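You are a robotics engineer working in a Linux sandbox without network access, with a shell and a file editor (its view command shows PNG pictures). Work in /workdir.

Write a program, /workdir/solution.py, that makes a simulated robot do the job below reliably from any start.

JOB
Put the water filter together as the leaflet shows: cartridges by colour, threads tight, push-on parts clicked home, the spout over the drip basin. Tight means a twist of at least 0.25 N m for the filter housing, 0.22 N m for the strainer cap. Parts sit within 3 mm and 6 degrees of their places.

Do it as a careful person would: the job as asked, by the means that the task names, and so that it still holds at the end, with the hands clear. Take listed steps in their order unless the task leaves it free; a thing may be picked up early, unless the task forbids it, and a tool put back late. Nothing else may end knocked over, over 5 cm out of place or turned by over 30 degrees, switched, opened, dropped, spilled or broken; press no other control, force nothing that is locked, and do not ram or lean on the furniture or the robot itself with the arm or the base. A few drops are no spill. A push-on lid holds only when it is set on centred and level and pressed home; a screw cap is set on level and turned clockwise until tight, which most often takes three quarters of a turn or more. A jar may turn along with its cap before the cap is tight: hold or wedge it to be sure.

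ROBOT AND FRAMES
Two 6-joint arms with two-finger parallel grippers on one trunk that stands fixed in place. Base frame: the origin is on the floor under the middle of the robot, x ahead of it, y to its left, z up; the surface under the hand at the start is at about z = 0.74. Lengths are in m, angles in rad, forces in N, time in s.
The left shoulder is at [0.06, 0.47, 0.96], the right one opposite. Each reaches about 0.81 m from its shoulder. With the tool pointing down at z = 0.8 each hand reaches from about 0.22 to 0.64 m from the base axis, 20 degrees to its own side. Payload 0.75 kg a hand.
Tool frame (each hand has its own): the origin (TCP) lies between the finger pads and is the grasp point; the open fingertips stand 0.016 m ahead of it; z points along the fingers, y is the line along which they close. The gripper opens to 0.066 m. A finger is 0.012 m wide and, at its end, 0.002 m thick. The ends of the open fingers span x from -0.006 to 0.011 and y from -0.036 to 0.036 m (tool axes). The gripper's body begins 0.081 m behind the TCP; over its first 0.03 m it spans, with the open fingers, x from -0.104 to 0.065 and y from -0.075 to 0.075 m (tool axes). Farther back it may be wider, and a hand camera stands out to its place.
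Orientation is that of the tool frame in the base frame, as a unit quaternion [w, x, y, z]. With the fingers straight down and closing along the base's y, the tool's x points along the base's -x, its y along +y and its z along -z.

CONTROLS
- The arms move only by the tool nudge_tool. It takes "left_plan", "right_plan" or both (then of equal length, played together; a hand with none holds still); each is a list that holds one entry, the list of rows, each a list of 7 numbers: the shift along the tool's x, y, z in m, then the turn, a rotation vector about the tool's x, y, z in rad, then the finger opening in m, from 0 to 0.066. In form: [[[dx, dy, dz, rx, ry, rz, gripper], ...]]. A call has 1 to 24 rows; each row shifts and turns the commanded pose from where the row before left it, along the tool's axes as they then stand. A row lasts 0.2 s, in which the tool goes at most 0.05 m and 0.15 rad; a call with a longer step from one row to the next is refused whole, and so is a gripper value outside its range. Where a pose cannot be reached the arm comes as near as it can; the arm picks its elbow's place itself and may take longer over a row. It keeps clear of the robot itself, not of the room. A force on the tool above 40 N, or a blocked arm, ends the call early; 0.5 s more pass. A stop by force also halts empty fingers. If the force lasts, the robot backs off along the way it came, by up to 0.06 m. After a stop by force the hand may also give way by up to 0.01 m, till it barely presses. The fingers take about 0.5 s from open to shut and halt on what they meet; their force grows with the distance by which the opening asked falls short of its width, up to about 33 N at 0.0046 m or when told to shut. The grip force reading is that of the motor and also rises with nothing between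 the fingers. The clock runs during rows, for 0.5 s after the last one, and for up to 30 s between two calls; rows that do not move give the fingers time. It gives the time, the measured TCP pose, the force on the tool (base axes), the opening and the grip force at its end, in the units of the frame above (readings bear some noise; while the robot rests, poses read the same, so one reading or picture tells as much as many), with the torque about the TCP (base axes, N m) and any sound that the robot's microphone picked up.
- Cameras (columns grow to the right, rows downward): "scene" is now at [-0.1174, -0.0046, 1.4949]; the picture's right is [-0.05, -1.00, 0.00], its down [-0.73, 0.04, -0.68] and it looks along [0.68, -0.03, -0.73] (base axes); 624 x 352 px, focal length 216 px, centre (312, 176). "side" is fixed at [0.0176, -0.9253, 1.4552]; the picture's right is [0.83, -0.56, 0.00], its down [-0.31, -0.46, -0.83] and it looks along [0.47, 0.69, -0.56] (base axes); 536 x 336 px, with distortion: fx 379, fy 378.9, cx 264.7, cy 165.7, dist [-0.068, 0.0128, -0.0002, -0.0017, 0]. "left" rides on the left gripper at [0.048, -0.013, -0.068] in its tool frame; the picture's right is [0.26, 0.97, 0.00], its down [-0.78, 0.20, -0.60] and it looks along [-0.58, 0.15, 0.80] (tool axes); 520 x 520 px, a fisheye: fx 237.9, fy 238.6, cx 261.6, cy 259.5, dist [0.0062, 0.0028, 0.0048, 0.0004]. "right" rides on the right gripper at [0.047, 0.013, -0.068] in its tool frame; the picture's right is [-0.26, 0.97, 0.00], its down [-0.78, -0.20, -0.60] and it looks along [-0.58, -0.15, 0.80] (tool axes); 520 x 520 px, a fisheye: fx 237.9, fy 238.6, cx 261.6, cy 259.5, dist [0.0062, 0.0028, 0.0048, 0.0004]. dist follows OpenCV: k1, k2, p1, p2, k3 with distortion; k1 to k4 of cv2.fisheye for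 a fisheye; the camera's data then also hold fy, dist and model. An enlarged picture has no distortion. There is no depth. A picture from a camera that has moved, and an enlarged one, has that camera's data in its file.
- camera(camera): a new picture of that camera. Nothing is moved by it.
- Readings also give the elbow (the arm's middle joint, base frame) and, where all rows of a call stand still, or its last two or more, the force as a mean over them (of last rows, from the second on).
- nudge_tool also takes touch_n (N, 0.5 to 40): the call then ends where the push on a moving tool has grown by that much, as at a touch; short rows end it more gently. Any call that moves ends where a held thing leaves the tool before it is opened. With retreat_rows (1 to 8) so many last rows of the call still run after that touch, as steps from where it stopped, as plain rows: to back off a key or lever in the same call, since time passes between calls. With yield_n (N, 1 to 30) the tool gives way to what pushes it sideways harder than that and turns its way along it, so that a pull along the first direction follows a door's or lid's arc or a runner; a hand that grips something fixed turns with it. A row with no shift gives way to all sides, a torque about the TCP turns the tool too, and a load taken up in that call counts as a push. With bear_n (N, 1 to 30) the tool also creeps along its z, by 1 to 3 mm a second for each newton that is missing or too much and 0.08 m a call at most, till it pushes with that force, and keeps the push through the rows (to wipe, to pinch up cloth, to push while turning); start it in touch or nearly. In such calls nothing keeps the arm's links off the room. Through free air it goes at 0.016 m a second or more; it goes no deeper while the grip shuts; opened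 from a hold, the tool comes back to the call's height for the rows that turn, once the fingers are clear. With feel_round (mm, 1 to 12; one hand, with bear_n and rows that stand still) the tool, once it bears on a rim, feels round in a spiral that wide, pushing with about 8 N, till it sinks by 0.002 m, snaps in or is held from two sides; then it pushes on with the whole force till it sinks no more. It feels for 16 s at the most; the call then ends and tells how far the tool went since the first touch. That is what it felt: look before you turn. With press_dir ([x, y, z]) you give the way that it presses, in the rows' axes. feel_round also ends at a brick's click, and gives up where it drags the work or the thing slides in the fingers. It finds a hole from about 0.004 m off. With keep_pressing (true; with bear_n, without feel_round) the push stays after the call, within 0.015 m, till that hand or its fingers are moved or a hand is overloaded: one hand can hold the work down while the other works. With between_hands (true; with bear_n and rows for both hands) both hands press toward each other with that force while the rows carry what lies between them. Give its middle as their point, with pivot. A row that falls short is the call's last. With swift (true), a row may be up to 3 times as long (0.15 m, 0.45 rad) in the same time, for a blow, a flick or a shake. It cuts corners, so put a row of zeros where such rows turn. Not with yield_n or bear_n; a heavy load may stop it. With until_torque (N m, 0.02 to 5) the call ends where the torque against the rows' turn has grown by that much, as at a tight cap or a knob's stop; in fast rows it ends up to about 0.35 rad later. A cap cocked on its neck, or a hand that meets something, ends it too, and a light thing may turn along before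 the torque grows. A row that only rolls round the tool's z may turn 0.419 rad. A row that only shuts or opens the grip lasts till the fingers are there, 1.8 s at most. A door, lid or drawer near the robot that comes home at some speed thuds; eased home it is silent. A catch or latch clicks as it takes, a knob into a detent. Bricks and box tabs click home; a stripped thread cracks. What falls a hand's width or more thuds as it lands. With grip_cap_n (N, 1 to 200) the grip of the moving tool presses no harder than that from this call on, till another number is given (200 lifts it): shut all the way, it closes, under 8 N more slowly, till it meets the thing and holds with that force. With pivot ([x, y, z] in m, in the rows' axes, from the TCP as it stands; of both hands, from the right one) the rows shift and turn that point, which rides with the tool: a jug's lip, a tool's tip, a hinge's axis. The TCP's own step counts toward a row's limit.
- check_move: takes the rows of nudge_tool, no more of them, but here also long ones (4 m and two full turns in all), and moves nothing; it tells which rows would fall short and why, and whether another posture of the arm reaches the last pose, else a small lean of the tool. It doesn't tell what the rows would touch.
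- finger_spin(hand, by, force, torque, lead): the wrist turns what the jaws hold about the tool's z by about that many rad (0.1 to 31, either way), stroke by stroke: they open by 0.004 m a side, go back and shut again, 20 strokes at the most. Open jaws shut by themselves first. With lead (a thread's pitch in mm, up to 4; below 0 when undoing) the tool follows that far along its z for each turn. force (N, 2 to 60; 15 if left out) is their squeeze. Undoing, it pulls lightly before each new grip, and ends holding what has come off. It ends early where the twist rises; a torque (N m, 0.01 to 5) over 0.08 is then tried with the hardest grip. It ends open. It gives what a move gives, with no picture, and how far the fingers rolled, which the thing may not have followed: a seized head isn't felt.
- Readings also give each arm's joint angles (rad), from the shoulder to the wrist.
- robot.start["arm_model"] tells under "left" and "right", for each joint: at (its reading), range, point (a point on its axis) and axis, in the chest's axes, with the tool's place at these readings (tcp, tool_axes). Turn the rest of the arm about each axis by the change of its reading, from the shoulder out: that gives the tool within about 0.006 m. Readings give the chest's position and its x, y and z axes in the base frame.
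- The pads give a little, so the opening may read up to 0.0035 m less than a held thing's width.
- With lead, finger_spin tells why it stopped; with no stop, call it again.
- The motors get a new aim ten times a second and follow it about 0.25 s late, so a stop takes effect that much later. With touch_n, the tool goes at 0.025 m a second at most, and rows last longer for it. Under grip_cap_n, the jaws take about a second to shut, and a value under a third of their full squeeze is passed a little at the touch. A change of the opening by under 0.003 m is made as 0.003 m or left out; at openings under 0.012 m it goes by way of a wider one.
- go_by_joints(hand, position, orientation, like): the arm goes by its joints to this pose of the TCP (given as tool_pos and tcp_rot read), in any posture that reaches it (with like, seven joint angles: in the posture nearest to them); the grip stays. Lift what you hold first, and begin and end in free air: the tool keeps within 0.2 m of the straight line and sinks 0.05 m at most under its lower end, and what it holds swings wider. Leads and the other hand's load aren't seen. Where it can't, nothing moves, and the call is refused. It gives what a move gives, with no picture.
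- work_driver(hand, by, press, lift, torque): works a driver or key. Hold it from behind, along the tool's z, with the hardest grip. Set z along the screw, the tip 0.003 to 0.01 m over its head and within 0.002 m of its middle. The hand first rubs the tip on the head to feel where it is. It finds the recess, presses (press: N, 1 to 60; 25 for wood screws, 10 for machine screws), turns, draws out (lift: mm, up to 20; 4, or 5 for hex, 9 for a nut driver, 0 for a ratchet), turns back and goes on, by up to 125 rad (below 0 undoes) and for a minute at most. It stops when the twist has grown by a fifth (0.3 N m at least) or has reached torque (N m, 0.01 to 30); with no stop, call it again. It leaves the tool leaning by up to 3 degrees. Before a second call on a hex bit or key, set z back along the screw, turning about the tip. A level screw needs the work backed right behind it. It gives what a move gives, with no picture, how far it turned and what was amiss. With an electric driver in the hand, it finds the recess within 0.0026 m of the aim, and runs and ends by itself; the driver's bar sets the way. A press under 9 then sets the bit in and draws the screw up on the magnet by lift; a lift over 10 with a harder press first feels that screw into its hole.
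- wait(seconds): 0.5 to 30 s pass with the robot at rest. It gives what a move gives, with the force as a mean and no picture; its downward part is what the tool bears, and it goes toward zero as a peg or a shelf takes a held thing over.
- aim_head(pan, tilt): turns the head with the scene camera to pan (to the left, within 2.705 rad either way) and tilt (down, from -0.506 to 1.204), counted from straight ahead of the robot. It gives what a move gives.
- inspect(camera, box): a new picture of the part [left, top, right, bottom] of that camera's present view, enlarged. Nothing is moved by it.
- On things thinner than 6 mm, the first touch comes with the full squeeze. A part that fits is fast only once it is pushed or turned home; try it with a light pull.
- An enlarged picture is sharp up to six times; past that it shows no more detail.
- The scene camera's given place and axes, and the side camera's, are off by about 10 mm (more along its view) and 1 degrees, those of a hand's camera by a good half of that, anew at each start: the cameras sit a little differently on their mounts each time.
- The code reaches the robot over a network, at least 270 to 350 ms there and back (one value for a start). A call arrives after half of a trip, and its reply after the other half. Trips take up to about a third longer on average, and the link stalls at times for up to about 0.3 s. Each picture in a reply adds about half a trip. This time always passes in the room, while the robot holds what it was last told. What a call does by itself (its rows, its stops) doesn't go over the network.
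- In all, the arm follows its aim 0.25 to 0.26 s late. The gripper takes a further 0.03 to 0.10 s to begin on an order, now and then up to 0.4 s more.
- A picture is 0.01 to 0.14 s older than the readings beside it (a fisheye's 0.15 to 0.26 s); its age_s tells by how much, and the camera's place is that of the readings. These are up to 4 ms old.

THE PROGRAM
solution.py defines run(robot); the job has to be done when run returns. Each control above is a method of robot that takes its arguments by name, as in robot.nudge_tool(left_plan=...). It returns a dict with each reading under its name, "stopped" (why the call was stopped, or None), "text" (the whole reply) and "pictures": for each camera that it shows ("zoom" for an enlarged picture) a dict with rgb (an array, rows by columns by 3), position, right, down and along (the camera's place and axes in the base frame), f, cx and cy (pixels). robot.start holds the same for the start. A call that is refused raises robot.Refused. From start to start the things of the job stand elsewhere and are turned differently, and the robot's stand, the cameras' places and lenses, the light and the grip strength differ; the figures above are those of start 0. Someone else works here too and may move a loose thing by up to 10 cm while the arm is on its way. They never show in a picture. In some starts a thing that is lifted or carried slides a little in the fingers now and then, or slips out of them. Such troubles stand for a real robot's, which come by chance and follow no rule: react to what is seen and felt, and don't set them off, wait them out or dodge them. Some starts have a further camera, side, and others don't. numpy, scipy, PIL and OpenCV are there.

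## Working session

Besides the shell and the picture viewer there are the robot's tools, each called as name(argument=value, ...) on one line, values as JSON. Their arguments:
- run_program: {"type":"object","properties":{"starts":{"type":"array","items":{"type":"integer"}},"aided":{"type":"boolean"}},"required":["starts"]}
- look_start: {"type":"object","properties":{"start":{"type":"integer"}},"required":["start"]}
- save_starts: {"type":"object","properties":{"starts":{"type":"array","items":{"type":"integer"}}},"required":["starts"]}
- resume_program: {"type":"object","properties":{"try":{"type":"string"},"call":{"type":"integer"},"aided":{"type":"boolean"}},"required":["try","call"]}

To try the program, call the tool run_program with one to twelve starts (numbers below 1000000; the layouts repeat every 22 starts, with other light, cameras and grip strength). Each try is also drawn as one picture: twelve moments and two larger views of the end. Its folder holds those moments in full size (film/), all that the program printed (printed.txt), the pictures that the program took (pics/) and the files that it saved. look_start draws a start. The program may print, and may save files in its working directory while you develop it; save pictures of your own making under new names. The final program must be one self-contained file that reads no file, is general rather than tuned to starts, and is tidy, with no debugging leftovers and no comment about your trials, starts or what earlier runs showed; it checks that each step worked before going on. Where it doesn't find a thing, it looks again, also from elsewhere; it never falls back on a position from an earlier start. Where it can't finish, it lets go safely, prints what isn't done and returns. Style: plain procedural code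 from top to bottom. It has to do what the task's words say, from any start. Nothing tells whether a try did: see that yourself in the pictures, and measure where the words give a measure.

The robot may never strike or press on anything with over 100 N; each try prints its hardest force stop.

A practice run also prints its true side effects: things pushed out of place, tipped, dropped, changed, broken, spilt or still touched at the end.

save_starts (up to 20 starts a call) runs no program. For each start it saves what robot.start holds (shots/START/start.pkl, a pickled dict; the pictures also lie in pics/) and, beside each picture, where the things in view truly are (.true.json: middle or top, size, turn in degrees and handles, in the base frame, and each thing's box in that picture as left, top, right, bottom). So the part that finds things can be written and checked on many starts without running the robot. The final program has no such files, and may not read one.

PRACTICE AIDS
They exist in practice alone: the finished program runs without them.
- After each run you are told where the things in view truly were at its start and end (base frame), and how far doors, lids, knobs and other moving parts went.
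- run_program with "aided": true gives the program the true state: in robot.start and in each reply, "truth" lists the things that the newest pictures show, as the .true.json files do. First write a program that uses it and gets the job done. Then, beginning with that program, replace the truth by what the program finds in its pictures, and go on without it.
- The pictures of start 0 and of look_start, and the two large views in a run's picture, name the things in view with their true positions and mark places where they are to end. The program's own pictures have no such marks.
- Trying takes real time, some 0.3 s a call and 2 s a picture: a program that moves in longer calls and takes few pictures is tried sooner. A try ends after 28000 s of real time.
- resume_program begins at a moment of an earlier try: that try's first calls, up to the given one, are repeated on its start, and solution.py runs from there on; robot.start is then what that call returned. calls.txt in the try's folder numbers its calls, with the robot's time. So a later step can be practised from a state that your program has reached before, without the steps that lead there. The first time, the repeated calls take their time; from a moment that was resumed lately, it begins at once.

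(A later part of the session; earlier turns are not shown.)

run_program(starts=[0,1,2,3,8], aided=true)

```text
start 0: the program ran to its end; ended at 223 s after 100 calls; force stops 0; side effects: none; picture: runs/014_start0/film.png
truly, at the start (base frame, m): seal ring middle [0.36, -0.266, 0.759], turned -89.0 degrees; sediment cartridge middle [0.466, 0.286, 0.784], turned -164.0 degrees; seal ring middle [0.362, -0.344, 0.759], turned -89.0 degrees; carbon cartridge middle [0.547, 0.435, 0.784], turned -25.0 degrees; seal ring middle [0.363, -0.422, 0.759], turned -89.0 degrees; membrane cartridge middle [0.427, 0.216, 0.784], turned 93.0 degrees; gauze strainer middle [0.359, -0.028, 0.756], turned 110.0 degrees; drip basin middle [0.522, -0.328, 0.75], turned 51.0 degrees; drip grid middle [0.55, -0.577, 0.75], turned -49.0 degrees; filter housing middle [0.668, 0.228, 0.769], turned 2.0 degrees; filter housing middle [0.801, 0.436, 0.769], turned 69.0 degrees; filter housing middle [0.375, 0.097, 0.769], turned -141.0 degrees; strainer cap middle [0.384, 0.298, 0.754], turned 160.0 degrees; inlet elbow middle [0.557, 0.224, 0.75], turned -24.0 degrees; tap knob middle [0.69, -0.135, 0.751], turned 136.0 degrees; swan-neck spout middle [0.672, -0.402, 0.835], turned -2.0 degrees
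truly, at the end (base frame, m): seal ring middle [0.36, -0.266, 0.759], turned -85.0 degrees; sediment cartridge middle [0.466, 0.286, 0.784], turned -164.0 degrees; seal ring middle [0.362, -0.344, 0.759], turned -89.0 degrees; carbon cartridge middle [0.547, 0.435, 0.784], turned -25.0 degrees; seal ring middle [0.363, -0.422, 0.759], turned -89.0 degrees; membrane cartridge middle [0.427, 0.216, 0.784], turned 93.0 degrees; gauze strainer middle [0.359, -0.028, 0.756], turned 110.0 degrees; drip basin middle [0.522, -0.328, 0.75], turned 51.0 degrees; drip grid middle [0.55, -0.577, 0.75], turned -49.0 degrees; filter housing middle [0.668, 0.228, 0.769], turned 2.0 degrees; filter housing middle [0.801, 0.436, 0.769], turned 69.0 degrees; filter housing middle [0.375, 0.097, 0.769], turned -141.0 degrees; strainer cap middle [0.384, 0.298, 0.754], turned 160.0 degrees; inlet elbow middle [0.557, 0.224, 0.75], turned -24.0 degrees; tap knob middle [0.69, -0.135, 0.751], turned 136.0 degrees; swan-neck spout middle [0.537, -0.2, 0.855], turned -89.0 degrees

start 1: the program ran to its end; ended at 451 s after 196 calls; force stops 0; side effects: none; picture: runs/014_start1/film.png
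truly, at the start (base frame, m): seal ring middle [0.459, -0.308, 0.759], turned -89.0 degrees; sediment cartridge middle [0.624, 0.27, 0.784], turned 176.0 degrees; seal ring middle [0.46, -0.386, 0.759], turned -89.0 degrees; carbon cartridge middle [0.519, 0.363, 0.784], turned 113.0 degrees; seal ring middle [0.461, -0.464, 0.759], turned -89.0 degrees; membrane cartridge middle [0.549, 0.167, 0.784], turned -169.0 degrees; gauze strainer middle [0.558, 0.26, 0.756], turned 71.0 degrees; drip basin middle [0.588, -0.352, 0.75], turned -87.0 degrees; drip grid middle [0.267, -0.248, 0.75], turned 167.0 degrees; filter housing middle [0.282, 0.119, 0.769], turned 99.0 degrees; filter housing middle [0.714, 0.446, 0.769], turned -141.0 degrees; filter housing middle [0.271, 0.303, 0.769], turned -76.0 degrees; strainer cap middle [0.309, -0.012, 0.754], turned -65.0 degrees; inlet elbow middle [0.677, 0.178, 0.75], turned 99.0 degrees; tap knob middle [0.57, -0.464, 0.751], turned 28.0 degrees; swan-neck spout middle [0.705, -0.397, 0.835], turned -15.0 degrees
truly, at the end (base frame, m): seal ring middle [0.459, -0.308, 0.759], turned -89.0 degrees; sediment cartridge middle [0.624, 0.27, 0.784], turned 176.0 degrees; seal ring middle [0.46, -0.386, 0.759], turned -89.0 degrees; carbon cartridge middle [0.519, 0.363, 0.784], turned 113.0 degrees; seal ring middle [0.461, -0.464, 0.759], turned -89.0 degrees; membrane cartridge middle [0.549, 0.167, 0.784], turned -169.0 degrees; gauze strainer middle [0.474, 0.005, 0.79], turned 52.0 degrees; drip basin middle [0.588, -0.352, 0.75], turned -87.0 degrees; drip grid middle [0.267, -0.248, 0.75], turned 167.0 degrees; filter housing middle [0.282, 0.119, 0.769], turned 99.0 degrees; filter housing middle [0.714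, 0.446, 0.769], turned -141.0 degrees; filter housing middle [0.271, 0.303, 0.769], turned -76.0 degrees; strainer cap middle [0.473, 0.005, 0.797], turned -57.0 degrees; inlet elbow middle [0.677, 0.178, 0.75], turned 99.0 degrees; tap knob middle [0.473, -0.105, 0.786], turned 73.0 degrees; swan-neck spout middle [0.705, -0.397, 0.835], turned -15.0 degrees

start 2: the program ran to its end; ended at 388 s after 190 calls; force stops 1, the hardest at 40 N; side effects: none; picture: runs/014_start2/film.png
truly, at the start (base frame, m): seal ring middle [0.466, -0.36, 0.759], turned -83.0 degrees; sediment cartridge middle [0.461, 0.169, 0.784], turned -165.0 degrees; seal ring middle [0.475, -0.438, 0.759], turned -83.0 degrees; carbon cartridge middle [0.615, 0.352, 0.784], turned -97.0 degrees; seal ring middle [0.484, -0.515, 0.759], turned -83.0 degrees; membrane cartridge middle [0.625, 0.15, 0.784], turned -110.0 degrees; gauze strainer middle [0.471, 0.23, 0.756], turned -125.0 degrees; drip basin middle [0.601, -0.4, 0.75], turned -106.0 degrees; drip grid middle [0.48, -0.678, 0.75], turned 153.0 degrees; filter housing middle [0.751, 0.396, 0.769], turned 178.0 degrees; filter housing middle [0.299, 0.174, 0.769], turned -35.0 degrees; filter housing middle [0.727, 0.275, 0.769], turned -53.0 degrees; strainer cap middle [0.39, 0.044, 0.754], turned 128.0 degrees; inlet elbow middle [0.719, 0.178, 0.75], turned 98.0 degrees; tap knob middle [0.32, -0.372, 0.751], turned 108.0 degrees; swan-neck spout middle [0.698, -0.408, 0.835], turned -2.0 degrees
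truly, at the end (base frame, m): seal ring middle [0.47, -0.36, 0.759], turned -90.0 degrees; sediment cartridge middle [0.461, 0.169, 0.784], turned -165.0 degrees; seal ring middle [0.475, -0.438, 0.759], turned -83.0 degrees; carbon cartridge middle [0.561, -0.07, 0.833], turned 148.0 degrees; seal ring middle [0.484, -0.515, 0.759], turned -83.0 degrees; membrane cartridge middle [0.625, 0.15, 0.784], turned -110.0 degrees; drip basin middle [0.601, -0.4, 0.75], turned -106.0 degrees; drip grid middle [0.48, -0.678, 0.75], turned 153.0 degrees; filter housing middle [0.561, -0.07, 0.848], turned 29.0 degrees; filter housing middle [0.299, 0.174, 0.769], turned -35.0 degrees; filter housing middle [0.727, 0.275, 0.769], turned -53.0 degrees; strainer cap middle [0.39, 0.044, 0.754], turned 128.0 degrees; inlet elbow middle [0.719, 0.178, 0.75], turned 98.0 degrees; tap knob middle [0.32, -0.372, 0.751], turned 108.0 degrees; swan-neck spout middle [0.698, -0.408, 0.835], turned -2.0 degrees; water filter base middle [0.527, -0.116, 0.774], turned -90.0 degrees

start 3: the program ran to its end; ended at 443 s after 209 calls; force stops 0; side effects: none; picture: runs/014_start3/film.png
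truly, at the start (base frame, m): seal ring middle [0.411, -0.27, 0.759], turned -76.0 degrees; sediment cartridge middle [0.55, 0.274, 0.784], turned 157.0 degrees; seal ring middle [0.43, -0.346, 0.759], turned -76.0 degrees; carbon cartridge middle [0.625, 0.35, 0.784], turned -113.0 degrees; seal ring middle [0.448, -0.422, 0.759], turned -76.0 degrees; membrane cartridge middle [0.439, 0.263, 0.784], turned -28.0 degrees; gauze strainer middle [0.516, 0.335, 0.756], turned -102.0 degrees; drip basin middle [0.593, -0.346, 0.75], turned -97.0 degrees; drip grid middle [0.592, -0.249, 0.75], turned -71.0 degrees; filter housing middle [0.334, 0.231, 0.769], turned -104.0 degrees; filter housing middle [0.489, 0.454, 0.769], turned -82.0 degrees; filter housing middle [0.396, 0.402, 0.769], turned -107.0 degrees; strainer cap middle [0.389, -0.059, 0.754], turned 96.0 degrees; inlet elbow middle [0.685, 0.413, 0.75], turned -56.0 degrees; tap knob middle [0.734, -0.447, 0.751], turned 155.0 degrees; swan-neck spout middle [0.689, -0.336, 0.835], turned 9.0 degrees
truly, at the end (base frame, m): seal ring middle [0.411, -0.272, 0.759], turned -68.0 degrees; sediment cartridge middle [0.559, 0.116, 0.833], turned 139.0 degrees; seal ring middle [0.43, -0.346, 0.759], turned -76.0 degrees; carbon cartridge middle [0.625, 0.35, 0.784], turned -113.0 degrees; seal ring middle [0.448, -0.422, 0.759], turned -76.0 degrees; membrane cartridge middle [0.439, 0.263, 0.784], turned -28.0 degrees; gauze strainer middle [0.516, 0.335, 0.756], turned -102.0 degrees; drip basin middle [0.49, -0.15, 0.787], turned -180.0 degrees; drip grid middle [0.592, -0.249, 0.75], turned -71.0 degrees; filter housing middle [0.559, 0.115, 0.847], turned -84.0 degrees; filter housing middle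 [0.489, 0.454, 0.769], turned -82.0 degrees; filter housing middle [0.396, 0.402, 0.769], turned -107.0 degrees; strainer cap middle [0.389, -0.059, 0.754], turned 96.0 degrees; inlet elbow middle [0.685, 0.413, 0.75], turned -56.0 degrees; tap knob middle [0.734, -0.447, 0.751], turned 155.0 degrees; swan-neck spout middle [0.689, -0.336, 0.835], turned 9.0 degrees

start 8: the program ran to its end; ended at 254 s after 110 calls; force stops 1, the hardest at 40 N; side effects: none; picture: runs/014_start8/film.png
truly, at the start (base frame, m): seal ring middle [0.438, -0.31, 0.759], turned -114.0 degrees; sediment cartridge middle [0.574, 0.299, 0.784], turned -91.0 degrees; seal ring middle [0.406, -0.381, 0.759], turned -114.0 degrees; carbon cartridge middle [0.463, 0.459, 0.784], turned 112.0 degrees; seal ring middle [0.374, -0.452, 0.759], turned -114.0 degrees; membrane cartridge middle [0.575, 0.241, 0.784], turned 107.0 degrees; gauze strainer middle [0.336, 0.219, 0.756], turned -169.0 degrees; drip basin middle [0.556, -0.279, 0.75], turned -82.0 degrees; drip grid middle [0.755, -0.499, 0.75], turned 84.0 degrees; filter housing middle [0.667, 0.164, 0.769], turned 89.0 degrees; filter housing middle [0.653, 0.478, 0.769], turned 127.0 degrees; filter housing middle [0.557, 0.404, 0.769], turned -61.0 degrees; strainer cap middle [0.505, 0.235, 0.754], turned 78.0 degrees; inlet elbow middle [0.394, 0.331, 0.75], turned -79.0 degrees; tap knob middle [0.292, -0.059, 0.751], turned -2.0 degrees; swan-neck spout middle [0.67, -0.359, 0.835], turned 4.0 degrees
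truly, at the end (base frame, m): seal ring middle [0.438, -0.31, 0.759], turned -114.0 degrees; sediment cartridge middle [0.574, 0.299, 0.784], turned -91.0 degrees; seal ring middle [0.406, -0.381, 0.759], turned -114.0 degrees; carbon cartridge middle [0.463, 0.459, 0.784], turned 112.0 degrees; seal ring middle [0.374, -0.452, 0.759], turned -114.0 degrees; membrane cartridge middle [0.559, -0.056, 0.833], turned 4.0 degrees; gauze strainer middle [0.336, 0.219, 0.756], turned -169.0 degrees; drip basin middle [0.556, -0.279, 0.75], turned -82.0 degrees; drip grid middle [0.755, -0.499, 0.75], turned 84.0 degrees; filter housing middle [0.667, 0.164, 0.769], turned 89.0 degrees; filter housing middle [0.653, 0.478, 0.769], turned 127.0 degrees; filter housing middle [0.557, 0.404, 0.769], turned -61.0 degrees; strainer cap middle [0.505, 0.235, 0.754], turned 78.0 degrees; inlet elbow middle [0.394, 0.331, 0.75], turned -79.0 degrees; tap knob middle [0.473, -0.055, 0.786], turned -12.0 degrees; swan-neck spout middle [0.67, -0.359, 0.835], turned 4.0 degrees
```

```bash
cd /workdir; for s in 0 1; do echo "#### $s"; grep -v "^     fit\|checkpoint" runs/014_start$s/log.txt | cut -c1-230 | tail -n +5; done
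```

```text
#### 0
ring right width 0.058 lean 0 via [ 0.27  -0.09   0.742]
   lifted     est [-197.7 -247.3   28. ] [-0.5  0.1] true [-196.3 -246.6  -15. ] tilt 0 yaw -85 diff [-1.5 -0.7 43. ]
   lifted     [56] at [-197.7 -247.3   28. ] [-0.5  0.1] gap 0.0 F [ 0.4   0.05 -3.67] M [-0.01  0.11  0.04]
   down       [59] at [-277.7  -62.9  -30.2] [-0.1 -0. ] gap 0.0 F [ 0.1 -1.7 15.1] M [-0.31  0.25  0.05]
   set down   est [-277.7  -62.9  -30.2] [-0.1 -0. ] true [-196.3 -246.6  -15. ] tilt 0 yaw -85 diff [-80.8 183.9 -15.2]
ring left width 0.058 lean 22 via None
not found
ring right width 0.058 lean 15 via None
not found
spout right width 0.01 lean 69 via None
   lifted     est [ 119.2 -338.    25.7] [ 0.1 -3.9] true [ 117.4 -338.8   22.2] tilt 3 yaw -93 diff [1.8 0.8 3.5]
   lifted     [83] at [ 119.2 -338.    25.7] [ 0.1 -3.9] gap 7.7 F [ 6.5 -0.1 -6.3] M [ 0.1  -0.08  0.08]
   seen off [ 0.5 -3.1 -0.6]
   hover      est [  17.5 -184.4   20.6] [-0.3  0.7] true [  22.5 -176.    20. ] tilt 4 yaw -179 diff [-5.1 -8.4  0.6]
   seen off [-0.1 -3.1 -0. ]
   hover      est [  17.4 -184.2   20.7] [-0.4  0.7] true [  22.5 -176.    20. ] tilt 4 yaw -179 diff [-5.1 -8.2  0.7]
   down       [95] at [  18.1 -183.6    2.6] [-0.3  0.7] gap 7.5 F [-10.8  -9.1   6.2] M [0.03 0.26 0.  ]
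   down       est [  18.1 -183.6    2.6] [-0.3  0.7] true [  23.5 -175.8    3. ] tilt 4 yaw -180 diff [-5.5 -7.8 -0.3]
   [96] nudge_tool {'bear_n': 28, 'press_dir': [0.9492951528016746, -0.018965280210704205, 0.3138136883785894]} | right hand out of reach, approached as far as the arm can: row 11 (row 11: joint 2 at its end (1 is at the shoulder)
   pressed    [96] at [  30.3 -197.   -25.8] [-2.   1.6] gap 5.3 F [-16.85 -13.69  16.33] M [0.03 0.51 0.36]
   pressed    est [  30.3 -197.   -25.8] [-2.   1.6] true [  20.  -179.1    0. ] tilt 0 yaw -179 diff [ 10.2 -18.  -25.8]
   end        est [  30.3 -197.   -25.8] [-2.   1.6] true [  20.  -179.1    0. ] tilt 0 yaw -179 diff [ 10.2 -18.  -25.8]
#### 1
gauze left width 0.016 lean 15 via None
   lifted     est [  1.1 280.   21.1] [0.4 0.2] true [  1.  280.6  21. ] tilt 0 yaw 71 diff [ 0.1 -0.6  0.1]
   lifted     [53] at [  1.1 280.   21.1] [0.4 0.2] gap 15.0 F [ 0.9 -0.1 -4.3] M [-0.04 -0.07 -0.07]
   seen off [-0.3  0.8 -0.1]
   hover      est [-87.   26.1  41.8] [-0.2  0. ] true [-85.1  26.6  43. ] tilt 1 yaw 50 diff [-1.9 -0.6 -1.2]
   seen off [-0.2  1.1  0.4]
   hover      est [-87.   26.8  42.2] [-0.6  0.4] true [-84.1  26.6  42. ] tilt 1 yaw 50 diff [-2.9  0.2  0.2]
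   down       [66] at [-86.9  27.5  19.8] [-0.2  0.1] gap 15.0 F [-9.1 10.   5.9] M [ 0.02 -0.06  0.07]
   down       est [-86.9  27.5  19.8] [-0.2  0.1] true [-84.1  26.6  20. ] tilt 4 yaw 51 diff [-2.8  0.9 -0.2]
   end        est [-87.4  25.6  17.9] [-0.1  0.2] true [-84.1  26.6  16. ] tilt 0 yaw 52 diff [-3.3 -1.1  1.9]
cap right width 0.035 lean 23 via None
   lifted     est [-254.8    4.7   23.8] [ 0.4 -0.2] true [-252.1   10.6   21. ] tilt 0 yaw -65 diff [-2.8 -5.9  2.8]
   lifted     [83] at [-254.8    4.7   23.8] [ 0.4 -0.2] gap 33.9 F [-0.4  0.7 -4.9] M [ 0.05 -0.08  0.02]
   seen off [-0.9 -0.3  1. ]
   hover      est [-87.3  25.1  54.5] [-0.5 -0.4] true [-84.1  27.6  51. ] tilt 1 yaw -100 diff [-3.2 -2.5  3.5]
   seen off [-0.6 -0.5  0.9]
   hover      est [-87.5  25.1  53.6] [-0.8 -0.3] true [-84.1  27.6  50. ] tilt 1 yaw -100 diff [-3.4 -2.5  3.6]
   down       [95] at [-84.6  29.8  38.3] [-1.6 -1.2] gap 33.9 F [-4.8 -6.2 10.3] M [-0.2  -0.01  0.03]
   down       est [-84.6  29.8  38.3] [-1.6 -1.2] true [-81.1  31.6  35. ] tilt 5 yaw -101 diff [-3.6 -1.8  3.3]
   [96] nudge_tool {'bear_n': 8, 'press_dir': [0.40915868479156436, 0.00818772204217597, 0.9124265076527518], 'feel_round': 2} | right joints allow a turn about the tool's z of: [2.967, -2.967] / the right tool went since the firs
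   felt       [96] at [-84.   29.4  33.9] [-1.6 -1.2] gap 34.1 F [-0.56 -1.99  9.93] M [-0.26  0.11 -0.1 ]
   felt       est [-84.   29.4  33.9] [-1.6 -1.2] true [-81.1  30.6  32. ] tilt 17 yaw -99 diff [-3.  -1.3  1.9]
   end        est [-84.   29.4  33.9] [-1.6 -1.2] true [-84.1  26.6  29. ] tilt 0 yaw -95 diff [0.  2.7 4.9]
   stroke 130 deg lean 38 az 115
   gripped    [104] at [-86.2  22.8  44.8] [-14.8  31.3] gap 34.1 F [-3.89 -4.83  2.87] M [-0.18  0.02  0.01]
   [105] nudge_tool {'until_torque': 0.4} | right joints allow a turn about the tool's z of: [3.84, -2.094]
   turn -45   [105] at [-87.5  22.4  44.3] [11.9 33. ] gap 34.1 F [ 7.3  6.5 -3.3] M [-0.16  0.22  0.13]
              est [-87.1  24.7  33.9] [ 0. -0.] true [-84.1  26.6  29. ] tilt 0 yaw -141 diff [-3.1 -1.9  4.9]
   [106] nudge_tool {'until_torque': 0.4} | right joints allow a turn about the tool's z of: [2.094, -4.014]
   turn -90   [106] at [-88.9  23.9  44.1] [31.3 15.2] gap 33.9 F [-5.2 -8.5  2.6] M [ 0.24 -0.14  0.14]
              est [-87.1  24.7  33.9] [ 0. -0.] true [-84.1  26.6  28. ] tilt 0 yaw 174 diff [-3.1 -1.9  5.9]
   [107] nudge_tool {'until_torque': 0.4} | right joints allow a turn about the tool's z of: [1.571, -4.538]
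   turn -130  [107] at [-89.4  25.1  43.3] [33.3 -8.7] gap 34.1 F [ -9.5 -16.    4.7] M [ 0.34 -0.05  0.15]
              est [-87.1  24.7  33.9] [ 0. -0.] true [-84.1  26.6  28. ] tilt 0 yaw 134 diff [-3.1 -1.9  5.9]
   stroke 130 deg lean 38 az 115
   gripped    [114] at [-86.6  22.2  43.3] [-14.9  31.6] gap 33.1 F [-11.99  -8.34   0.25] M [ 0.07 -0.17 -0.01]
   [115] nudge_tool {'until_torque': 0.4} | right joints allow a turn about the tool's z of: [3.84, -2.094]
   turn -45   [115] at [-88.   21.9  43. ] [11.5 33. ] gap 33.1 F [ 5.6  2.8 -0.2] M [-0.07  0.1   0.18]
              est [-87.1  24.7  33.9] [ 0. -0.] true [-84.1  26.6  28. ] tilt 0 yaw 89 diff [-3.1 -1.9  5.9]
   [116] nudge_tool {'until_torque': 0.4} | right joints allow a turn about the tool's z of: [2.094, -4.014]
   turn -90   [116] at [-89.7  23.7  42.3] [31.2 14.9] gap 33.1 F [ -7.3 -11.7   4.5] M [0.38 0.13 0.11]
              est [-87.1  24.7  33.9] [ 0. -0.] true [-84.1  26.6  28. ] tilt 0 yaw 43 diff [-3.1 -1.9  5.9]
   [117] nudge_tool {'until_torque': 0.4} | right joints allow a turn about the tool's z of: [1.571, -4.538]
   turn -130  [117] at [-90.   24.9  41.7] [33.1 -8.8] gap 33.1 F [-10.4 -16.3   2. ] M [ 0.22 -0.24  0.15]
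              est [-87.1  24.7  33.9] [ 0. -0.] true [-84.1  26.6  27. ] tilt 0 yaw 3 diff [-3.1 -1.9  6.9]
   stroke 130 deg lean 38 az 115
   gripped    [122] at [-86.7  22.9  45.8] [-15.4  31.9] gap 33.8 F [-14.66 -11.55   3.  ] M [-0.06 -0.26 -0.03]
   [123] nudge_tool {'until_torque': 0.4} | right joints allow a turn about the tool's z of: [3.84, -2.094]
   turn -45   [123] at [-87.5  22.9  45.3] [11.5 33. ] gap 33.7 F [ 1.9 -0.3  1.9] M [-0.11  0.37  0.18]
              est [-87.1  24.7  33.9] [ 0. -0.] true [-84.1  26.6  27. ] tilt 0 yaw -42 diff [-3.1 -1.9  6.9]
   [124] nudge_tool {'until_torque': 0.4} | right joints allow a turn about the tool's z of: [2.094, -4.014]
   turn -91   [124] at [-87.7  24.4  44.6] [31.5 15. ] gap 33.5 F [-10.9 -14.4   8.8] M [0.12 0.19 0.14]
              est [-87.1  24.7  33.9] [ 0. -0.] true [-84.1  26.6  27. ] tilt 0 yaw -84 diff [-3.1 -1.9  6.9]
   [125] nudge_tool {'until_torque': 0.4} | right joints allow a turn about the tool's z of: [1.571, -4.538]
   turn -130  [125] at [-88.3  24.5  44.3] [33.5 -8.8] gap 33.4 F [ -8.7 -16.1   5.2] M [0.08 0.07 0.18]
              est [-87.1  24.7  33.9] [ 0. -0.] true [-84.1  26.6  27. ] tilt 0 yaw -124 diff [-3.1 -1.9  6.9]
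   stroke 130 deg lean 38 az 115
   gripped    [131] at [-86.3  22.7  45.5] [-15.5  31.5] gap 34.1 F [-10.99  -8.09   1.87] M [ 0.2  -0.18 -0.06]
   [132] nudge_tool {'until_torque': 0.4} | right joints allow a turn about the tool's z of: [3.84, -2.094]
   turn -45   [132] at [-87.3  22.7  45. ] [11.3 32.8] gap 34.1 F [ 4.8  3.  -1.8] M [-0.12  0.2   0.16]
              est [-87.1  24.7  33.9] [ 0. -0.] true [-84.1  26.6  26. ] tilt 0 yaw -169 diff [-3.1 -1.9  7.9]
   [133] nudge_tool {'until_torque': 0.4} | right joints allow a turn about the tool's z of: [2.094, -4.014]
   turn -91   [133] at [-88.9  24.1  44.7] [31.5 15. ] gap 34.1 F [ -7.5 -12.    5.4] M [0.21 0.3  0.13]
              est [-87.1  24.7  33.9] [ 0. -0.] true [-84.1  26.6  26. ] tilt 0 yaw 145 diff [-3.1 -1.9  7.9]
   [134] nudge_tool {'until_torque': 0.4} | right joints allow a turn about the tool's z of: [1.571, -4.538]
   turn -131  [134] at [-89.3  25.1  43.9] [33.3 -8.8] gap 34.1 F [ -9.9 -16.7   5.5] M [ 0.15 -0.06  0.14]
              est [-87.1  24.7  33.9] [ 0. -0.] true [-84.1  26.6  26. ] tilt 0 yaw 105 diff [-3.1 -1.9  7.9]
   stroke 130 deg lean 38 az 115
   gripped    [139] at [-86.3  23.1  45.5] [-14.7  31.5] gap 33.5 F [1.32 0.67 3.51] M [-0.1   0.11  0.02]
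   [140] nudge_tool {'until_torque': 0.4} | right joints allow a turn about the tool's z of: [3.84, -2.094]
   turn -45   [140] at [-86.9  23.   45.3] [11.9 33.3] gap 33.5 F [ 5.8  3.6 -1.8] M [-0.13  0.25  0.18]
              est [-87.1  24.7  33.9] [ 0. -0.] true [-84.1  26.6  26. ] tilt 0 yaw 59 diff [-3.1 -1.9  7.9]
   [141] nudge_tool {'until_torque': 0.4} | right joints allow a turn about the tool's z of: [2.094, -4.014]
   turn -90   [141] at [-88.9  24.   44.7] [31.5 15. ] gap 33.5 F [-6.6 -7.8  3.9] M [0.24 0.24 0.11]
              est [-87.1  24.7  33.9] [ 0. -0.] true [-84.1  26.6  26. ] tilt 0 yaw 13 diff [-3.1 -1.9  7.9]
   [142] nudge_tool {'until_torque': 0.4} | right joints allow a turn about the tool's z of: [1.571, -4.538]
   turn -130  [142] at [-89.   24.8  44.2] [33.5 -8.6] gap 33.5 F [ -9.5 -15.3   5. ] M [ 0.11 -0.24  0.18]
              est [-87.1  24.7  33.9] [ 0. -0.] true [-84.1  26.6  25. ] tilt 0 yaw -26 diff [-3.1 -1.9  8.9]
   stroke 130 deg lean 38 az 115
   gripped    [146] at [-86.   22.7  44. ] [-14.8  31.6] gap 33.7 F [-2.35 -1.47  2.52] M [-0.36  0.29 -0.09]
   [147] nudge_tool {'until_torque': 0.4} | right joints allow a turn about the tool's z of: [3.84, -2.094]
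   turn -45   [147] at [-87.3  22.5  43.7] [11.8 33.1] gap 33.7 F [ 7.9  6.2 -3.1] M [-0.16  0.22  0.13]
              est [-87.1  24.7  33.9] [ 0. -0.] true [-84.1  26.6  25. ] tilt 0 yaw -71 diff [-3.1 -1.9  8.9]
   [148] nudge_tool {'until_torque': 0.4} | right joints allow a turn about the tool's z of: [2.094, -4.014]
   turn -90   [148] at [-89.6  23.7  43.3] [31.4 15.3] gap 33.7 F [-3.  -7.7  2.3] M [0.04 0.15 0.11]
              est [-87.1  24.7  33.9] [ 0. -0.] true [-84.1  26.6  25. ] tilt 0 yaw -116 diff [-3.1 -1.9  8.9]
   [149] nudge_tool {'until_torque': 0.4} | right joints allow a turn about the tool's z of: [1.571, -4.538]
   turn -130  [149] at [-89.8  25.1  42.6] [33.3 -8.7] gap 33.7 F [ -9.9 -15.3   4.3] M [0.15 0.02 0.17]
              est [-87.1  24.7  33.9] [ 0. -0.] true [-84.1  26.6  25. ] tilt 0 yaw -156 diff [-3.1 -1.9  8.9]
   stroke 130 deg lean 38 az 115
   gripped    [153] at [-86.5  22.5  45.4] [-14.5  31.6] gap 34.1 F [-9.84 -7.09  2.5 ] M [-0.24  0.31 -0.08]
   [154] nudge_tool {'until_torque': 0.4} | right joints allow a turn about the tool's z of: [3.84, -2.094]
   turn -44   [154] at [-87.6  22.7  44.8] [11.1 32.8] gap 34.1 F [ 3.  -0.1  2.1] M [-0.17  0.19  0.17]
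              est [-87.1  24.7  33.9] [ 0. -0.] true [-84.1  26.6  24. ] tilt 0 yaw 160 diff [-3.1 -1.9  9.9]
   [155] nudge_tool {'until_torque': 0.4} | right joints allow a turn about the tool's z of: [2.094, -4.014]
   turn -90   [155] at [-89.2  23.9  44.3] [31.4 14.9] gap 34.1 F [ -6.9 -10.    5.2] M [0.28 0.27 0.12]
              est [-87.1  24.7  33.9] [ 0. -0.] true [-84.1  26.6  24. ] tilt 0 yaw 114 diff [-3.1 -1.9  9.9]
   [156] nudge_tool {'until_torque': 0.4} | right joints allow a turn about the tool's z of: [1.571, -4.538]
   turn -130  [156] at [-89.5  25.2  43.8] [33.4 -9.1] gap 34.1 F [ -9.8 -16.6   4.2] M [ 0.18 -0.02  0.17]
              est [-87.1  24.7  33.9] [ 0. -0.] true [-84.1  26.6  24. ] tilt 0 yaw 74 diff [-3.1 -1.9  9.9]
   stroke 130 deg lean 38 az 115
   gripped    [161] at [-86.6  23.5  45.5] [-14.9  31.7] gap 33.8 F [-2.73 -2.08  2.36] M [-0.19 -0.02  0.  ]
   [162] nudge_tool {'until_torque': 0.4} | right joints allow a turn about the tool's z of: [3.84, -2.094]
   turn -45   [162] at [-87.1  23.6  44.9] [11.6 33. ] gap 33.8 F [ 5.3  2.9 -1.3] M [-0.11  0.22  0.14]
              est [-87.1  24.7  33.9] [ 0. -0.] true [-84.1  26.6  24. ] tilt 0 yaw 29 diff [-3.1 -1.9  9.9]
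   [163] nudge_tool {'until_torque': 0.4} | right joints allow a turn about the tool's z of: [2.094, -4.014]
   turn -91   [163] at [-88.   24.6  44.4] [31.4 14.8] gap 33.7 F [-10.6 -14.2   7.9] M [0.33 0.21 0.13]
              est [-87.1  24.7  33.9] [ 0. -0.] true [-84.1  26.6  23. ] tilt 0 yaw -17 diff [-3.1 -1.9 10.9]
   [164] nudge_tool {'until_torque': 0.4} | right joints allow a turn about the tool's z of: [1.571, -4.538]
   turn -131  [164] at [-88.3  25.   43.7] [33.3 -9.1] gap 33.8 F [ -8.1 -14.5   3.8] M [ 0.31 -0.11  0.14]
              est [-87.1  24.7  33.9] [ 0. -0.] true [-84.1  26.6  23. ] tilt 0 yaw -57 diff [-3.1 -1.9 10.9]
   screwed    est [-87.4  23.9  34.3] [-1.4 -0.7] true [-84.1  26.6  23. ] tilt 0 yaw -57 diff [-3.4 -2.8 11.3]
knob right width 0.032 lean 8 via None
   lifted     est [  12.5 -442.2   21.5] [ 0.1 -0.1] true [  12.9 -440.4   18. ] tilt 0 yaw 28 diff [-0.4 -1.9  3.5]
   lifted     [176] at [  12.5 -442.2   21.5] [ 0.1 -0.1] gap 30.7 F [-0.6 -1.3 -4.6] M [ 0.03 -0.12 -0.04]
   seen off [-0.  -0.1  1. ]
   hover      est [-86.9 -85.8  29.7] [-0.5 -0.2] true [-84.1 -83.4  27. ] tilt 1 yaw 70 diff [-2.8 -2.4  2.7]
   seen off [ 0.3 -0.1  0.7]
   hover      est [-86.1 -84.5  27.1] [-0.8 -0.5] true [-83.1 -81.4  24. ] tilt 1 yaw 69 diff [-3.1 -3.2  3.1]
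   down       [189] at [-82.1 -80.6  23. ] [-1.3 -1.1] gap 30.6 F [-1.4 -1.8 12.4] M [-0.22  0.23 -0.1 ]
   down       est [-82.1 -80.6  23. ] [-1.3 -1.1] true [-81.1 -79.4  21. ] tilt 22 yaw 66 diff [-1.  -1.2  2. ]
   [190] nudge_tool {'bear_n': 8, 'press_dir': [0.15736003042008956, 0.006094350034525324, 0.9875224958064729], 'feel_round': 2} | right joints allow a turn about the tool's z of: [3.142, -2.793] / the right tool went since the fi
   felt       [190] at [-82.3 -81.1  21.1] [-1.  -1.3] gap 30.6 F [-2.84 -2.08 10.27] M [0.03 0.18 0.26]
   felt       est [-82.3 -81.1  21.1] [-1.  -1.3] true [-81.1 -80.4  20. ] tilt 23 yaw 66 diff [-1.2 -0.7  1.1]
   [191] nudge_tool {'bear_n': 28, 'press_dir': [0.15807491559662873, -0.00043978151351694965, 0.9874270239624491]} | right joints allow a turn about the tool's z of: [3.142, -2.793]
   pressed    [191] at [-80.  -78.    6.1] [-2.  -2.3] gap 29.6 F [-5.05 -3.39 22.48] M [-0.05  0.65  0.03]
   pressed    est [-80.  -78.    6.1] [-2.  -2.3] true [-83.1 -81.4  19. ] tilt 14 yaw 67 diff [  3.1   3.4 -12.9]
   end        est [-81.5 -81.4   7.7] [-1.9 -2.2] true [-84.1 -83.4  12. ] tilt 0 yaw 73 diff [ 2.6  2.  -4.3]
```

```bash
cd /workdir; cat > tools/lg.sh <<'E'
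#!/bin/bash
# lg.sh run start : compact log
grep -v "^     fit\|checkpoint" runs/$1_start$2/log.txt | sed -e "s/[a-z]* joints allow a turn about the tool's z of: \[[^]]*\]//" -e "s/, 'press_dir': \[[^]]*\]//" -e 's/  */ /g' | grep -v "until_torque': 0.4} | *$" | cut -c1-${3:-200}
E
chmod +x tools/lg.sh; for s in 2 8; do echo "#### $s"; tools/lg.sh 014 $s 260 | tail -n +5 | sed 's/^ est.*true/   true/' ; done
```

```text
#### 2
ring right width 0.058 lean 23 via None
 lifted est [ -91.9 -292.4 28.1] [-0. -0.3] true [ -84.8 -291.5 -15. ] tilt 0 yaw -90 diff [-7.1 -0.9 43.1]
 lifted [53] at [ -91.9 -292.4 28.1] [-0. -0.3] gap 0.0 F [ 0.69 0.53 -4.05] M [ 0.07 -0.03 0.06]
 [61] nudge_tool {} | / stops so far: 1, the hardest at 40 N / stopped in row 2 (right hand): the force on the tool passed its limit at 40 N (the readings are from after the stop); the commanded pose is now the measured one
 seen off [-0.5 -0.3 2. ]
 hover est [ 3.6 3.6 42.6] [-1.6 -0.4] true [ -84.8 -291.5 -15. ] tilt 0 yaw -90 diff [ 88. 295.2 57.6]
 seen off [-0.6 -0.4 2.1]
 hover est [ 6.5 5.7 40.3] [-2.1 -1.4] true [ -84.8 -291.5 -15. ] tilt 0 yaw -90 diff [ 90.9 297.3 55.3]
 down [68] at [ 9.4 8.4 34.3] [-3. -2.5] gap 0.0 F [-5.7 -3.7 15.9] M [-0.05 -0.02 -0.06]
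 down est [ 9.4 8.4 34.3] [-3. -2.5] true [ -84.8 -291.5 -15. ] tilt 0 yaw -90 diff [ 93.7 300.1 49.3]
 end est [ 9.4 8.4 34.3] [-3. -2.5] true [ -84.8 -291.5 -15. ] tilt 0 yaw -90 diff [ 93.7 300.1 49.3]
carbon left width 0.035 lean 45 via None
 lifted est [ 53.2 423.7 46.9] [0.3 0.5] true [ 59.3 420.3 46. ] tilt 0 yaw -97 diff [-6.1 3.4 0.9]
 lifted [85] at [ 53.2 423.7 46.9] [0.3 0.5] gap 33.1 F [ 1.5 -1.2 -5.1] M [-0.04 -0.17 -0.03]
 seen off [-0.4 -0.4 1.1]
 hover est [-0.2 -0.4 83.7] [0. 0.2] true [ 4.6 -0.7 82. ] tilt 0 yaw 150 diff [-4.9 0.3 1.7]
 seen off [-0.1 -0.5 1.3]
 hover est [ 0.5 -0.3 82.1] [-0.7 0. ] true [ 5.6 -0.7 80. ] tilt 1 yaw 149 diff [-5.1 0.3 2.1]
 down [98] at [-0.6 -1.1 61. ] [-0.2 -0. ] gap 33.1 F [-10.7 12.2 5. ] M [ 0.13 0.17 -0.05]
 down est [-0.6 -1.1 61. ] [-0.2 -0. ] true [ 4.6 -1.7 59. ] tilt 0 yaw 149 diff [-5.3 0.6 2. ]
 [99] nudge_tool {'bear_n': 28} | / stops so far: 1, the hardest at 40 N
 pressed [99] at [ 9.2 -11.9 54.5] [-3. 3.2] gap 30.0 F [-13.73 15.06 17.31] M [0.5 0.42 0.08]
 pressed est [ 9.2 -11.9 54.5] [-3. 3.2] true [ 6.6 -3.7 60. ] tilt 5 yaw 149 diff [ 2.6 -8.2 -5.5]
 end est [-0.3 -0.2 54.2] [-2.6 2.4] true [ 4.6 -1.7 59. ] tilt 0 yaw 148 diff [-5. 1.4 -4.8]
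housing left width 0.038 lean 30 via None
 lifted est [193.3 466.8 33.7] [-57.3 2.1] true [200.3 464. 33. ] tilt 90 yaw 70 diff [-7.1 2.7 0.7]
 lifted [111] at [193.3 466.8 33.7] [-57.3 2.1] gap 36.7 F [ 8.7 -1.1 -5.1] M [-0.11 -0.07 0.05]
 seen off [-0.3 -0.8 -0.7]
 hover est [ 0.2 0.1 168.8] [-0.4 -0.4] true [ 6.6 -1.7 168. ] tilt 1 yaw 105 diff [-6.4 1.8 0.8]
 seen off [-0.1 -0.6 -0.2]
 hover est [-2. -0.7 88.5] [0.7 0.6] true [ 4.6 -2.7 87. ] tilt 1 yaw 106 diff [-6.7 2. 1.5]
 seen off [-0.6 0.2 -0.3]
 hover est [-0.5 0.1 83.1] [0.4 0. ] true [ 6.6 -2.7 82. ] tilt 0 yaw 106 diff [-7.2 2.7 1.1]
 down [130] at [ 0.2 -2. 79.2] [0.1 1.2] gap 36.7 F [-7.5 9.8 11.5] M [ 0.09 0.35 -0.3 ]
 down est [ 0.2 -2. 79.2] [0.1 1.2] true [ 6.6 -1.7 78. ] tilt 1 yaw 105 diff [-6.4 -0.4 1.2]
 [131] nudge_tool {'bear_n': 8, 'feel_round': 2} | / the left tool went since the first touch: [-0.003, 0.0009, -0.0013] / stops so far: 1, the hardest at 40 N
 felt [131] at [-0.4 -2.7 78.5] [-1.9 3.9] gap 36.7 F [-1.61 0.03 9.27] M [ 0.02 0.2 -0.02]
 felt est [-0.4 -2.7 78.5] [-1.9 3.9] true [ 4.6 -1.7 78. ] tilt 0 yaw 108 diff [-5. -1.1 0.5]
 end est [-0.5 -1.1 78.6] [-1.6 3.4] true [ 4.6 -1.7 78. ] tilt 0 yaw 106 diff [-5.1 0.5 0.6]
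 stroke 55 deg lean 52 az -20
 gripped [139] at [ -4. 1. 142.8] [ 42.7 -15.9] gap 36.3 F [-2.53 2.88 1.91] M [-0.01 0.07 0.09]
 [140] nudge_tool {'until_torque': 0.4} | / stops so far: 1, the hardest at 40 N
 turn -19 [140] at [ -4. 2.2 142.6] [ 35.1 -29.3] gap 36.3 F [ 8.6 -13.1 -0.5] M [-0.16 -0.01 0.13]
   true [ 4.6 -1.7 78. ] tilt 0 yaw 85 diff [-5.2 1.9 0.6]
 [141] nudge_tool {'until_torque': 0.4} | / stops so far: 1, the hardest at 40 N
 turn -39 [141] at [ -2.8 3. 142.1] [ 23.2 -39.2] gap 36.3 F [-11.1 9.1 1.9] M [-0.19 -0.13 0.12]
   true [ 4.6 -1.7 78. ] tilt 0 yaw 65 diff [-5.2 1.9 0.6]
 [142] nudge_tool {'until_torque': 0.4} | / stops so far: 1, the hardest at 40 N
 turn -54 [142] at [ -2.4 3. 141.8] [ 12.4 -43.8] gap 36.3 F [-9.7 5.9 1.7] M [-0.25 -0.1 0.14]
   true [ 4.6 -0.7 78. ] tilt 0 yaw 50 diff [-5.2 0.9 0.6]
 stroke 55 deg lean 52 az -20
 gripped [146] at [ -5. 1.3 142.3] [ 42.9 -15.4] gap 36.7 F [-4.23 6.68 1.9 ] M [-0.02 0.08 0.16]
 [147] nudge_tool {'until_torque': 0.4} | / stops so far: 1, the hardest at 40 N
 turn -20 [147] at [ -4.3 2.6 142.3] [ 34.9 -29.2] gap 36.7 F [ 5.2 -8.5 1. ] M [0.15 0.09 0.16]
   true [ 4.6 -1.7 77. ] tilt 0 yaw 33 diff [-5.2 1.9 1.6]
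 [148] nudge_tool {'until_torque': 0.4} | / stops so far: 1, the hardest at 40 N
 turn -40 [148] at [ -3.1 3.8 141.9] [ 22.6 -39.2] gap 36.7 F [-16.8 14.9 4. ] M [-0.13 0.03 0.14]
   true [ 4.6 -1.7 77. ] tilt 0 yaw 13 diff [-5.2 1.9 1.6]
 [149] nudge_tool {'until_torque': 0.4} | / stops so far: 1, the hardest at 40 N
 turn -55 [149] at [ -2.4 3.5 141.6] [ 11.9 -43.9] gap 36.7 F [-14. 10.2 3.8] M [0.09 0.15 0.1 ]
   true [ 4.6 -1.7 77. ] tilt 0 yaw -2 diff [-5.2 1.9 1.6]
 stroke 55 deg lean 52 az -20
 gripped [152] at [ -4.8 1.2 141.9] [ 42.8 -15.6] gap 36.7 F [-1.59 2.94 1.73] M [ 0.09 0.18 -0.02]
 [153] nudge_tool {'until_torque': 0.4} | / stops so far: 1, the hardest at 40 N
 turn -20 [153] at [ -4.2 2.6 141.7] [ 35.1 -28.9] gap 36.7 F [ 7.3 -10.6 0.4] M [0.04 0.27 0.15]
   true [ 4.6 -1.7 77. ] tilt 0 yaw -22 diff [-5.2 1.9 1.6]
 [154] nudge_tool {'until_torque': 0.4} | / stops so far: 1, the hardest at 40 N
 turn -40 [154] at [ -3.4 3.6 141.3] [ 23. -39.2] gap 36.7 F [-10.9 8.5 2.6] M [-0.11 0.16 0.13]
   true [ 4.6 -0.7 77. ] tilt 0 yaw -42 diff [-5.2 0.9 1.6]
 [155] nudge_tool {'until_torque': 0.4} | / stops so far: 1, the hardest at 40 N
 turn -54 [155] at [ -2.4 3.4 141.2] [ 12.2 -43.8] gap 36.7 F [-10.8 6.8 2.7] M [-0.12 0.17 0.12]
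   true [ 4.6 -0.7 77. ] tilt 0 yaw -57 diff [-5.2 0.9 1.6]
 stroke 55 deg lean 52 az -20
 gripped [159] at [ -3.4 0.6 143. ] [ 43.3 -15.6] gap 36.3 F [ 1.87 -3.89 3.46] M [0.08 0.29 0.03]
 [160] nudge_tool {'until_torque': 0.4} | / stops so far: 1, the hardest at 40 N
 turn -20 [160] at [ -3.3 1.8 142.9] [ 35.1 -29.1] gap 36.3 F [ 3.9 -6.8 0.3] M [-0.02 0.03 0.15]
   true [ 4.6 -1.7 76. ] tilt 0 yaw -75 diff [-5.2 1.9 2.6]
 [161] nudge_tool {'until_torque': 0.4} | / stops so far: 1, the hardest at 40 N
 turn -40 [161] at [ -2.4 2.2 142.6] [ 22.7 -39.4] gap 36.3 F [-14.9 13.5 5.1] M [0.16 0.1 0.15]
   true [ 4.6 -1.7 76. ] tilt 0 yaw -96 diff [-5.2 1.9 2.6]
 [162] nudge_tool {'until_torque': 0.4} | / stops so far: 1, the hardest at 40 N
 turn -55 [162] at [ -2.2 2.2 142.6] [ 12.4 -43.9] gap 36.3 F [-10.8 5.6 1.4] M [0.01 0.23 0.15]
   true [ 4.6 -0.7 76. ] tilt 0 yaw -110 diff [-5.2 0.9 2.6]
 stroke 55 deg lean 52 az -20
 gripped [165] at [ -3.9 1.1 142.1] [ 42.9 -15.4] gap 36.7 F [-8. 13.3 0.72] M [-0.02 -0.1 -0.13]
 [166] nudge_tool {'until_torque': 0.4} | / stops so far: 1, the hardest at 40 N
 turn -20 [166] at [ -3.6 2.1 142.1] [ 35. -29.2] gap 36.7 F [ 8.1 -12.7 -2.1] M [-0.02 0.02 0.11]
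   true [ 4.6 -1.7 76. ] tilt 0 yaw -130 diff [-5.2 1.9 2.6]
 [167] nudge_tool {'until_torque': 0.4} | / stops so far: 1, the hardest at 40 N
 turn -40 [167] at [ -3. 2.8 141.4] [ 22.9 -39.5] gap 36.7 F [-10.1 6.9 1.3] M [0.04 0.05 0.11]
   true [ 4.6 -0.7 76. ] tilt 0 yaw -151 diff [-5.2 0.9 2.6]
 [168] nudge_tool {'until_torque': 0.4} | / stops so far: 1, the hardest at 40 N
 turn -55 [168] at [ -2.3 2.7 141.7] [ 12.3 -43.9] gap 36.7 F [-9.7 4.8 -0.1] M [-0.26 0.05 0.2 ]
   true [ 4.6 -0.7 76. ] tilt 0 yaw -165 diff [-5.2 0.9 2.6]
 stroke 55 deg lean 52 az -20
 gripped [171] at [ -5.3 1.6 142.7] [ 42.7 -15.4] gap 36.3 F [-8.06 12.83 0.39] M [-0.3 -0.23 -0.02]
 [172] nudge_tool {'until_torque': 0.4} | / stops so far: 1, the hardest at 40 N
 turn -20 [172] at [ -3.7 2.9 142.7] [ 34.7 -28.9] gap 36.3 F [ 0.1 -3.6 2.9] M [0.37 0.3 0.2 ]
   true [ 4.6 -1.7 76. ] tilt 0 yaw 175 diff [-5.2 1.9 2.6]
 [173] nudge_tool {'until_torque': 0.4} | / stops so far: 1, the hardest at 40 N
 turn -41 [173] at [ -2.1 3.5 142. ] [ 22.5 -39.4] gap 36.3 F [-18.1 15.9 4. ] M [ 0.03 -0.1 0.1 ]
   true [ 5.6 -1.7 75. ] tilt 0 yaw 154 diff [-6.2 1.9 3.6]
 [174] nudge_tool {'until_torque': 0.4} | / stops so far: 1, the hardest at 40 N
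 turn -56 [174] at [ -1.6 3.8 142.2] [ 11.9 -44.1] gap 36.3 F [-11.2 7.6 2.2] M [0.18 0.18 0.13]
   true [ 5.6 -1.7 75. ] tilt 0 yaw 139 diff [-6.2 1.9 3.6]
 stroke 55 deg lean 52 az -20
 gripped [177] at [ -4.6 1.6 142. ] [ 42.7 -15.5] gap 36.7 F [-8.51 13.75 0.85] M [-0.03 -0.11 -0.11]
 [178] nudge_tool {'until_torque': 0.4} | / stops so far: 1, the hardest at 40 N
 turn -20 [178] at [ -3.4 2.8 141.9] [ 35. -28.9] gap 36.7 F [ 2.7 -6.1 2.9] M [0.35 0.31 0.17]
   true [ 5.6 -1.7 75. ] tilt 0 yaw 120 diff [-6.2 1.9 3.6]
 [179] nudge_tool {'until_torque': 0.4} | / stops so far: 1, the hardest at 40 N
 turn -40 [179] at [ -2.7 4.2 141.2] [ 22.8 -39.2] gap 36.7 F [-13.7 11.3 3. ] M [0.05 0.11 0.16]
   true [ 5.6 -1.7 75. ] tilt 0 yaw 99 diff [-6.2 1.9 3.6]
 [180] nudge_tool {'until_torque': 0.4} | / stops so far: 1, the hardest at 40 N
 turn -55 [180] at [ -1.5 3.9 141.4] [ 11.9 -44. ] gap 36.7 F [-12.5 8.7 1.3] M [-0.05 0.01 0.1 ]
   true [ 5.6 -1.7 75. ] tilt 0 yaw 84 diff [-6.2 1.9 3.6]
 stroke 55 deg lean 52 az -20
 gripped [183] at [ -5. 2. 143.4] [ 42.9 -15.4] gap 36.7 F [-5.25 7.78 1.34] M [-0.21 -0.13 -0.1 ]
 [184] nudge_tool {'until_torque': 0.4} | / stops so far: 1, the hardest at 40 N
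 turn -20 [184] at [ -3.1 3.2 143.3] [ 35. -28.8] gap 36.7 F [ 1.9 -5.8 3.5] M [0.37 0.49 0.18]
   true [ 6.6 -1.7 75. ] tilt 0 yaw 64 diff [-7.2 1.9 3.6]
 [185] nudge_tool {'until_torque': 0.4} | / stops so far: 1, the hardest at 40 N
 turn -41 [185] at [ -1.7 4.3 142.8] [ 22.5 -39.5] gap 36.7 F [-19. 17.5 6.5] M [0.25 0. 0.13]
   true [ 6.6 -1.7 74. ] tilt 0 yaw 43 diff [-7.2 1.9 4.6]
 [186] nudge_tool {'until_torque': 0.4} | / stops so far: 1, the hardest at 40 N
 turn -56 [186] at [ -0.8 4. 142.9] [ 11.8 -44. ] gap 36.7 F [-12.5 10.3 2.7] M [0.19 0.09 0.15]
   true [ 6.6 -1.7 74. ] tilt 0 yaw 28 diff [-7.2 1.9 4.6]
 screwed est [ 2.3 -0.7 75. ] [-2. 2.4] true [ 6.6 -1.7 74. ] tilt 0 yaw 29 diff [-4.4 0.9 1. ]
#### 8
elbow left width 0.03 lean 36 via [0.36 0.12 0.758]
not found
membrane left width 0.035 lean 45 via None
 lifted est [ 29. 198.3 46.5] [-0.1 -1.2] true [ 25. 207.4 48. ] tilt 0 yaw 109 diff [ 3.9 -9.1 -1.5]
 lifted [58] at [ 29. 198.3 46.5] [-0.1 -1.2] gap 33.7 F [-0.4 0.9 -4.8] M [-0.06 -0.17 -0.04]
 seen off [-4.2 -1.4 -3.3]
 hover est [ -4.9 -84.5 77.5] [ 0.8 -0.1] true [ 0.7 -82.7 82. ] tilt 1 yaw 1 diff [-5.6 -1.8 -4.5]
 seen off [-3.9 -1.5 -3. ]
 hover est [ -4.1 -85.8 75.9] [0.6 0.1] true [ 1.7 -83.7 80. ] tilt 1 yaw 1 diff [-5.8 -2.1 -4.1]
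 down [72] at [ -2.7 -87.3 55.3] [ 0.3 -0.1] gap 33.3 F [-10.3 10.5 5.5] M [ 0.25 0.18 -0.08]
 down est [ -2.7 -87.3 55.3] [ 0.3 -0.1] true [ 2.7 -85.7 60. ] tilt 2 yaw 1 diff [-5.4 -1.6 -4.7]
 [73] nudge_tool {'bear_n': 28} | / stops so far: 1, the hardest at 40 N / stopped in row 8 (left hand): the force on the tool passed its limit at 40 N (the readings are from after the stop); the commanded pose is now the measured one
 pressed [73] at [ 1.5 -92.3 55.2] [-0.7 2. ] gap 33.3 F [-15.48 16.28 14.07] M [-0.2 -0.16 -0.01]
 pressed est [ 1.5 -92.3 55.2] [-0.7 2. ] true [ 5.7 -88.7 61. ] tilt 6 yaw 4 diff [-4.2 -3.6 -5.8]
 end est [ -3.4 -87.3 55.2] [-0.5 1.3] true [ 3.7 -86.7 59. ] tilt 0 yaw 4 diff [-7.1 -0.6 -3.8]
knob right width 0.032 lean 15 via None
 lifted est [-271.7 -90.7 18.7] [ 0. -0.1] true [-265.3 -88.3 16. ] tilt 0 yaw -1 diff [-6.4 -2.4 2.7]
 lifted [91] at [-271.7 -90.7 18.7] [ 0. -0.1] gap 30.7 F [ 0.2 -0.8 -4.8] M [ 0.1 -0.02 0.05]
 seen off [ 0.1 -1.1 0.6]
 hover est [-85.7 -86. 29.9] [-0. -0.3] true [-80.3 -84.9 28. ] tilt 0 yaw -20 diff [-5.4 -1.2 1.9]
 seen off [ 0. -0.7 0.7]
 hover est [-86.3 -86.1 28.3] [-0.2 -0.6] true [-81.3 -84.9 26. ] tilt 1 yaw -20 diff [-5. -1.2 2.3]
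 down [103] at [-82.3 -83.1 24.7] [-1.2 -1.2] gap 30.7 F [ -8.8 -10.4 14.1] M [0.05 0.13 0.03]
 down est [-82.3 -83.1 24.7] [-1.2 -1.2] true [-78.3 -82.9 23. ] tilt 17 yaw -24 diff [-4. -0.2 1.7]
 [104] nudge_tool {'bear_n': 8, 'feel_round': 2} | / the right tool went since the first touch: [-0.0017, -0.0008, -0.0033] / stops so far: 1, the hardest at 40 N
 felt [104] at [-84. -83.7 21.3] [-1.4 -0.8] gap 30.3 F [-2.06 -2.6 10.33] M [ 0.08 -0.05 0. ]
 felt est [-84. -83.7 21.3] [-1.4 -0.8] true [-80.3 -83.9 19. ] tilt 18 yaw -25 diff [-3.7 0.2 2.3]
 [105] nudge_tool {'bear_n': 28} | / stops so far: 1, the hardest at 40 N
 pressed [105] at [-82.9 -82.4 19.8] [-1.8 -1.2] gap 30.3 F [-11.4 -11.3 26.75] M [-0.26 0.36 0.06]
 pressed est [-82.9 -82.4 19.8] [-1.8 -1.2] true [-80.3 -83.9 19. ] tilt 19 yaw -25 diff [-2.5 1.5 0.8]
 end est [-87.8 -88.2 15.5] [-1.8 -1.1] true [-82.3 -85.9 12. ] tilt 0 yaw -12 diff [-5.4 -2.4 3.5]
```

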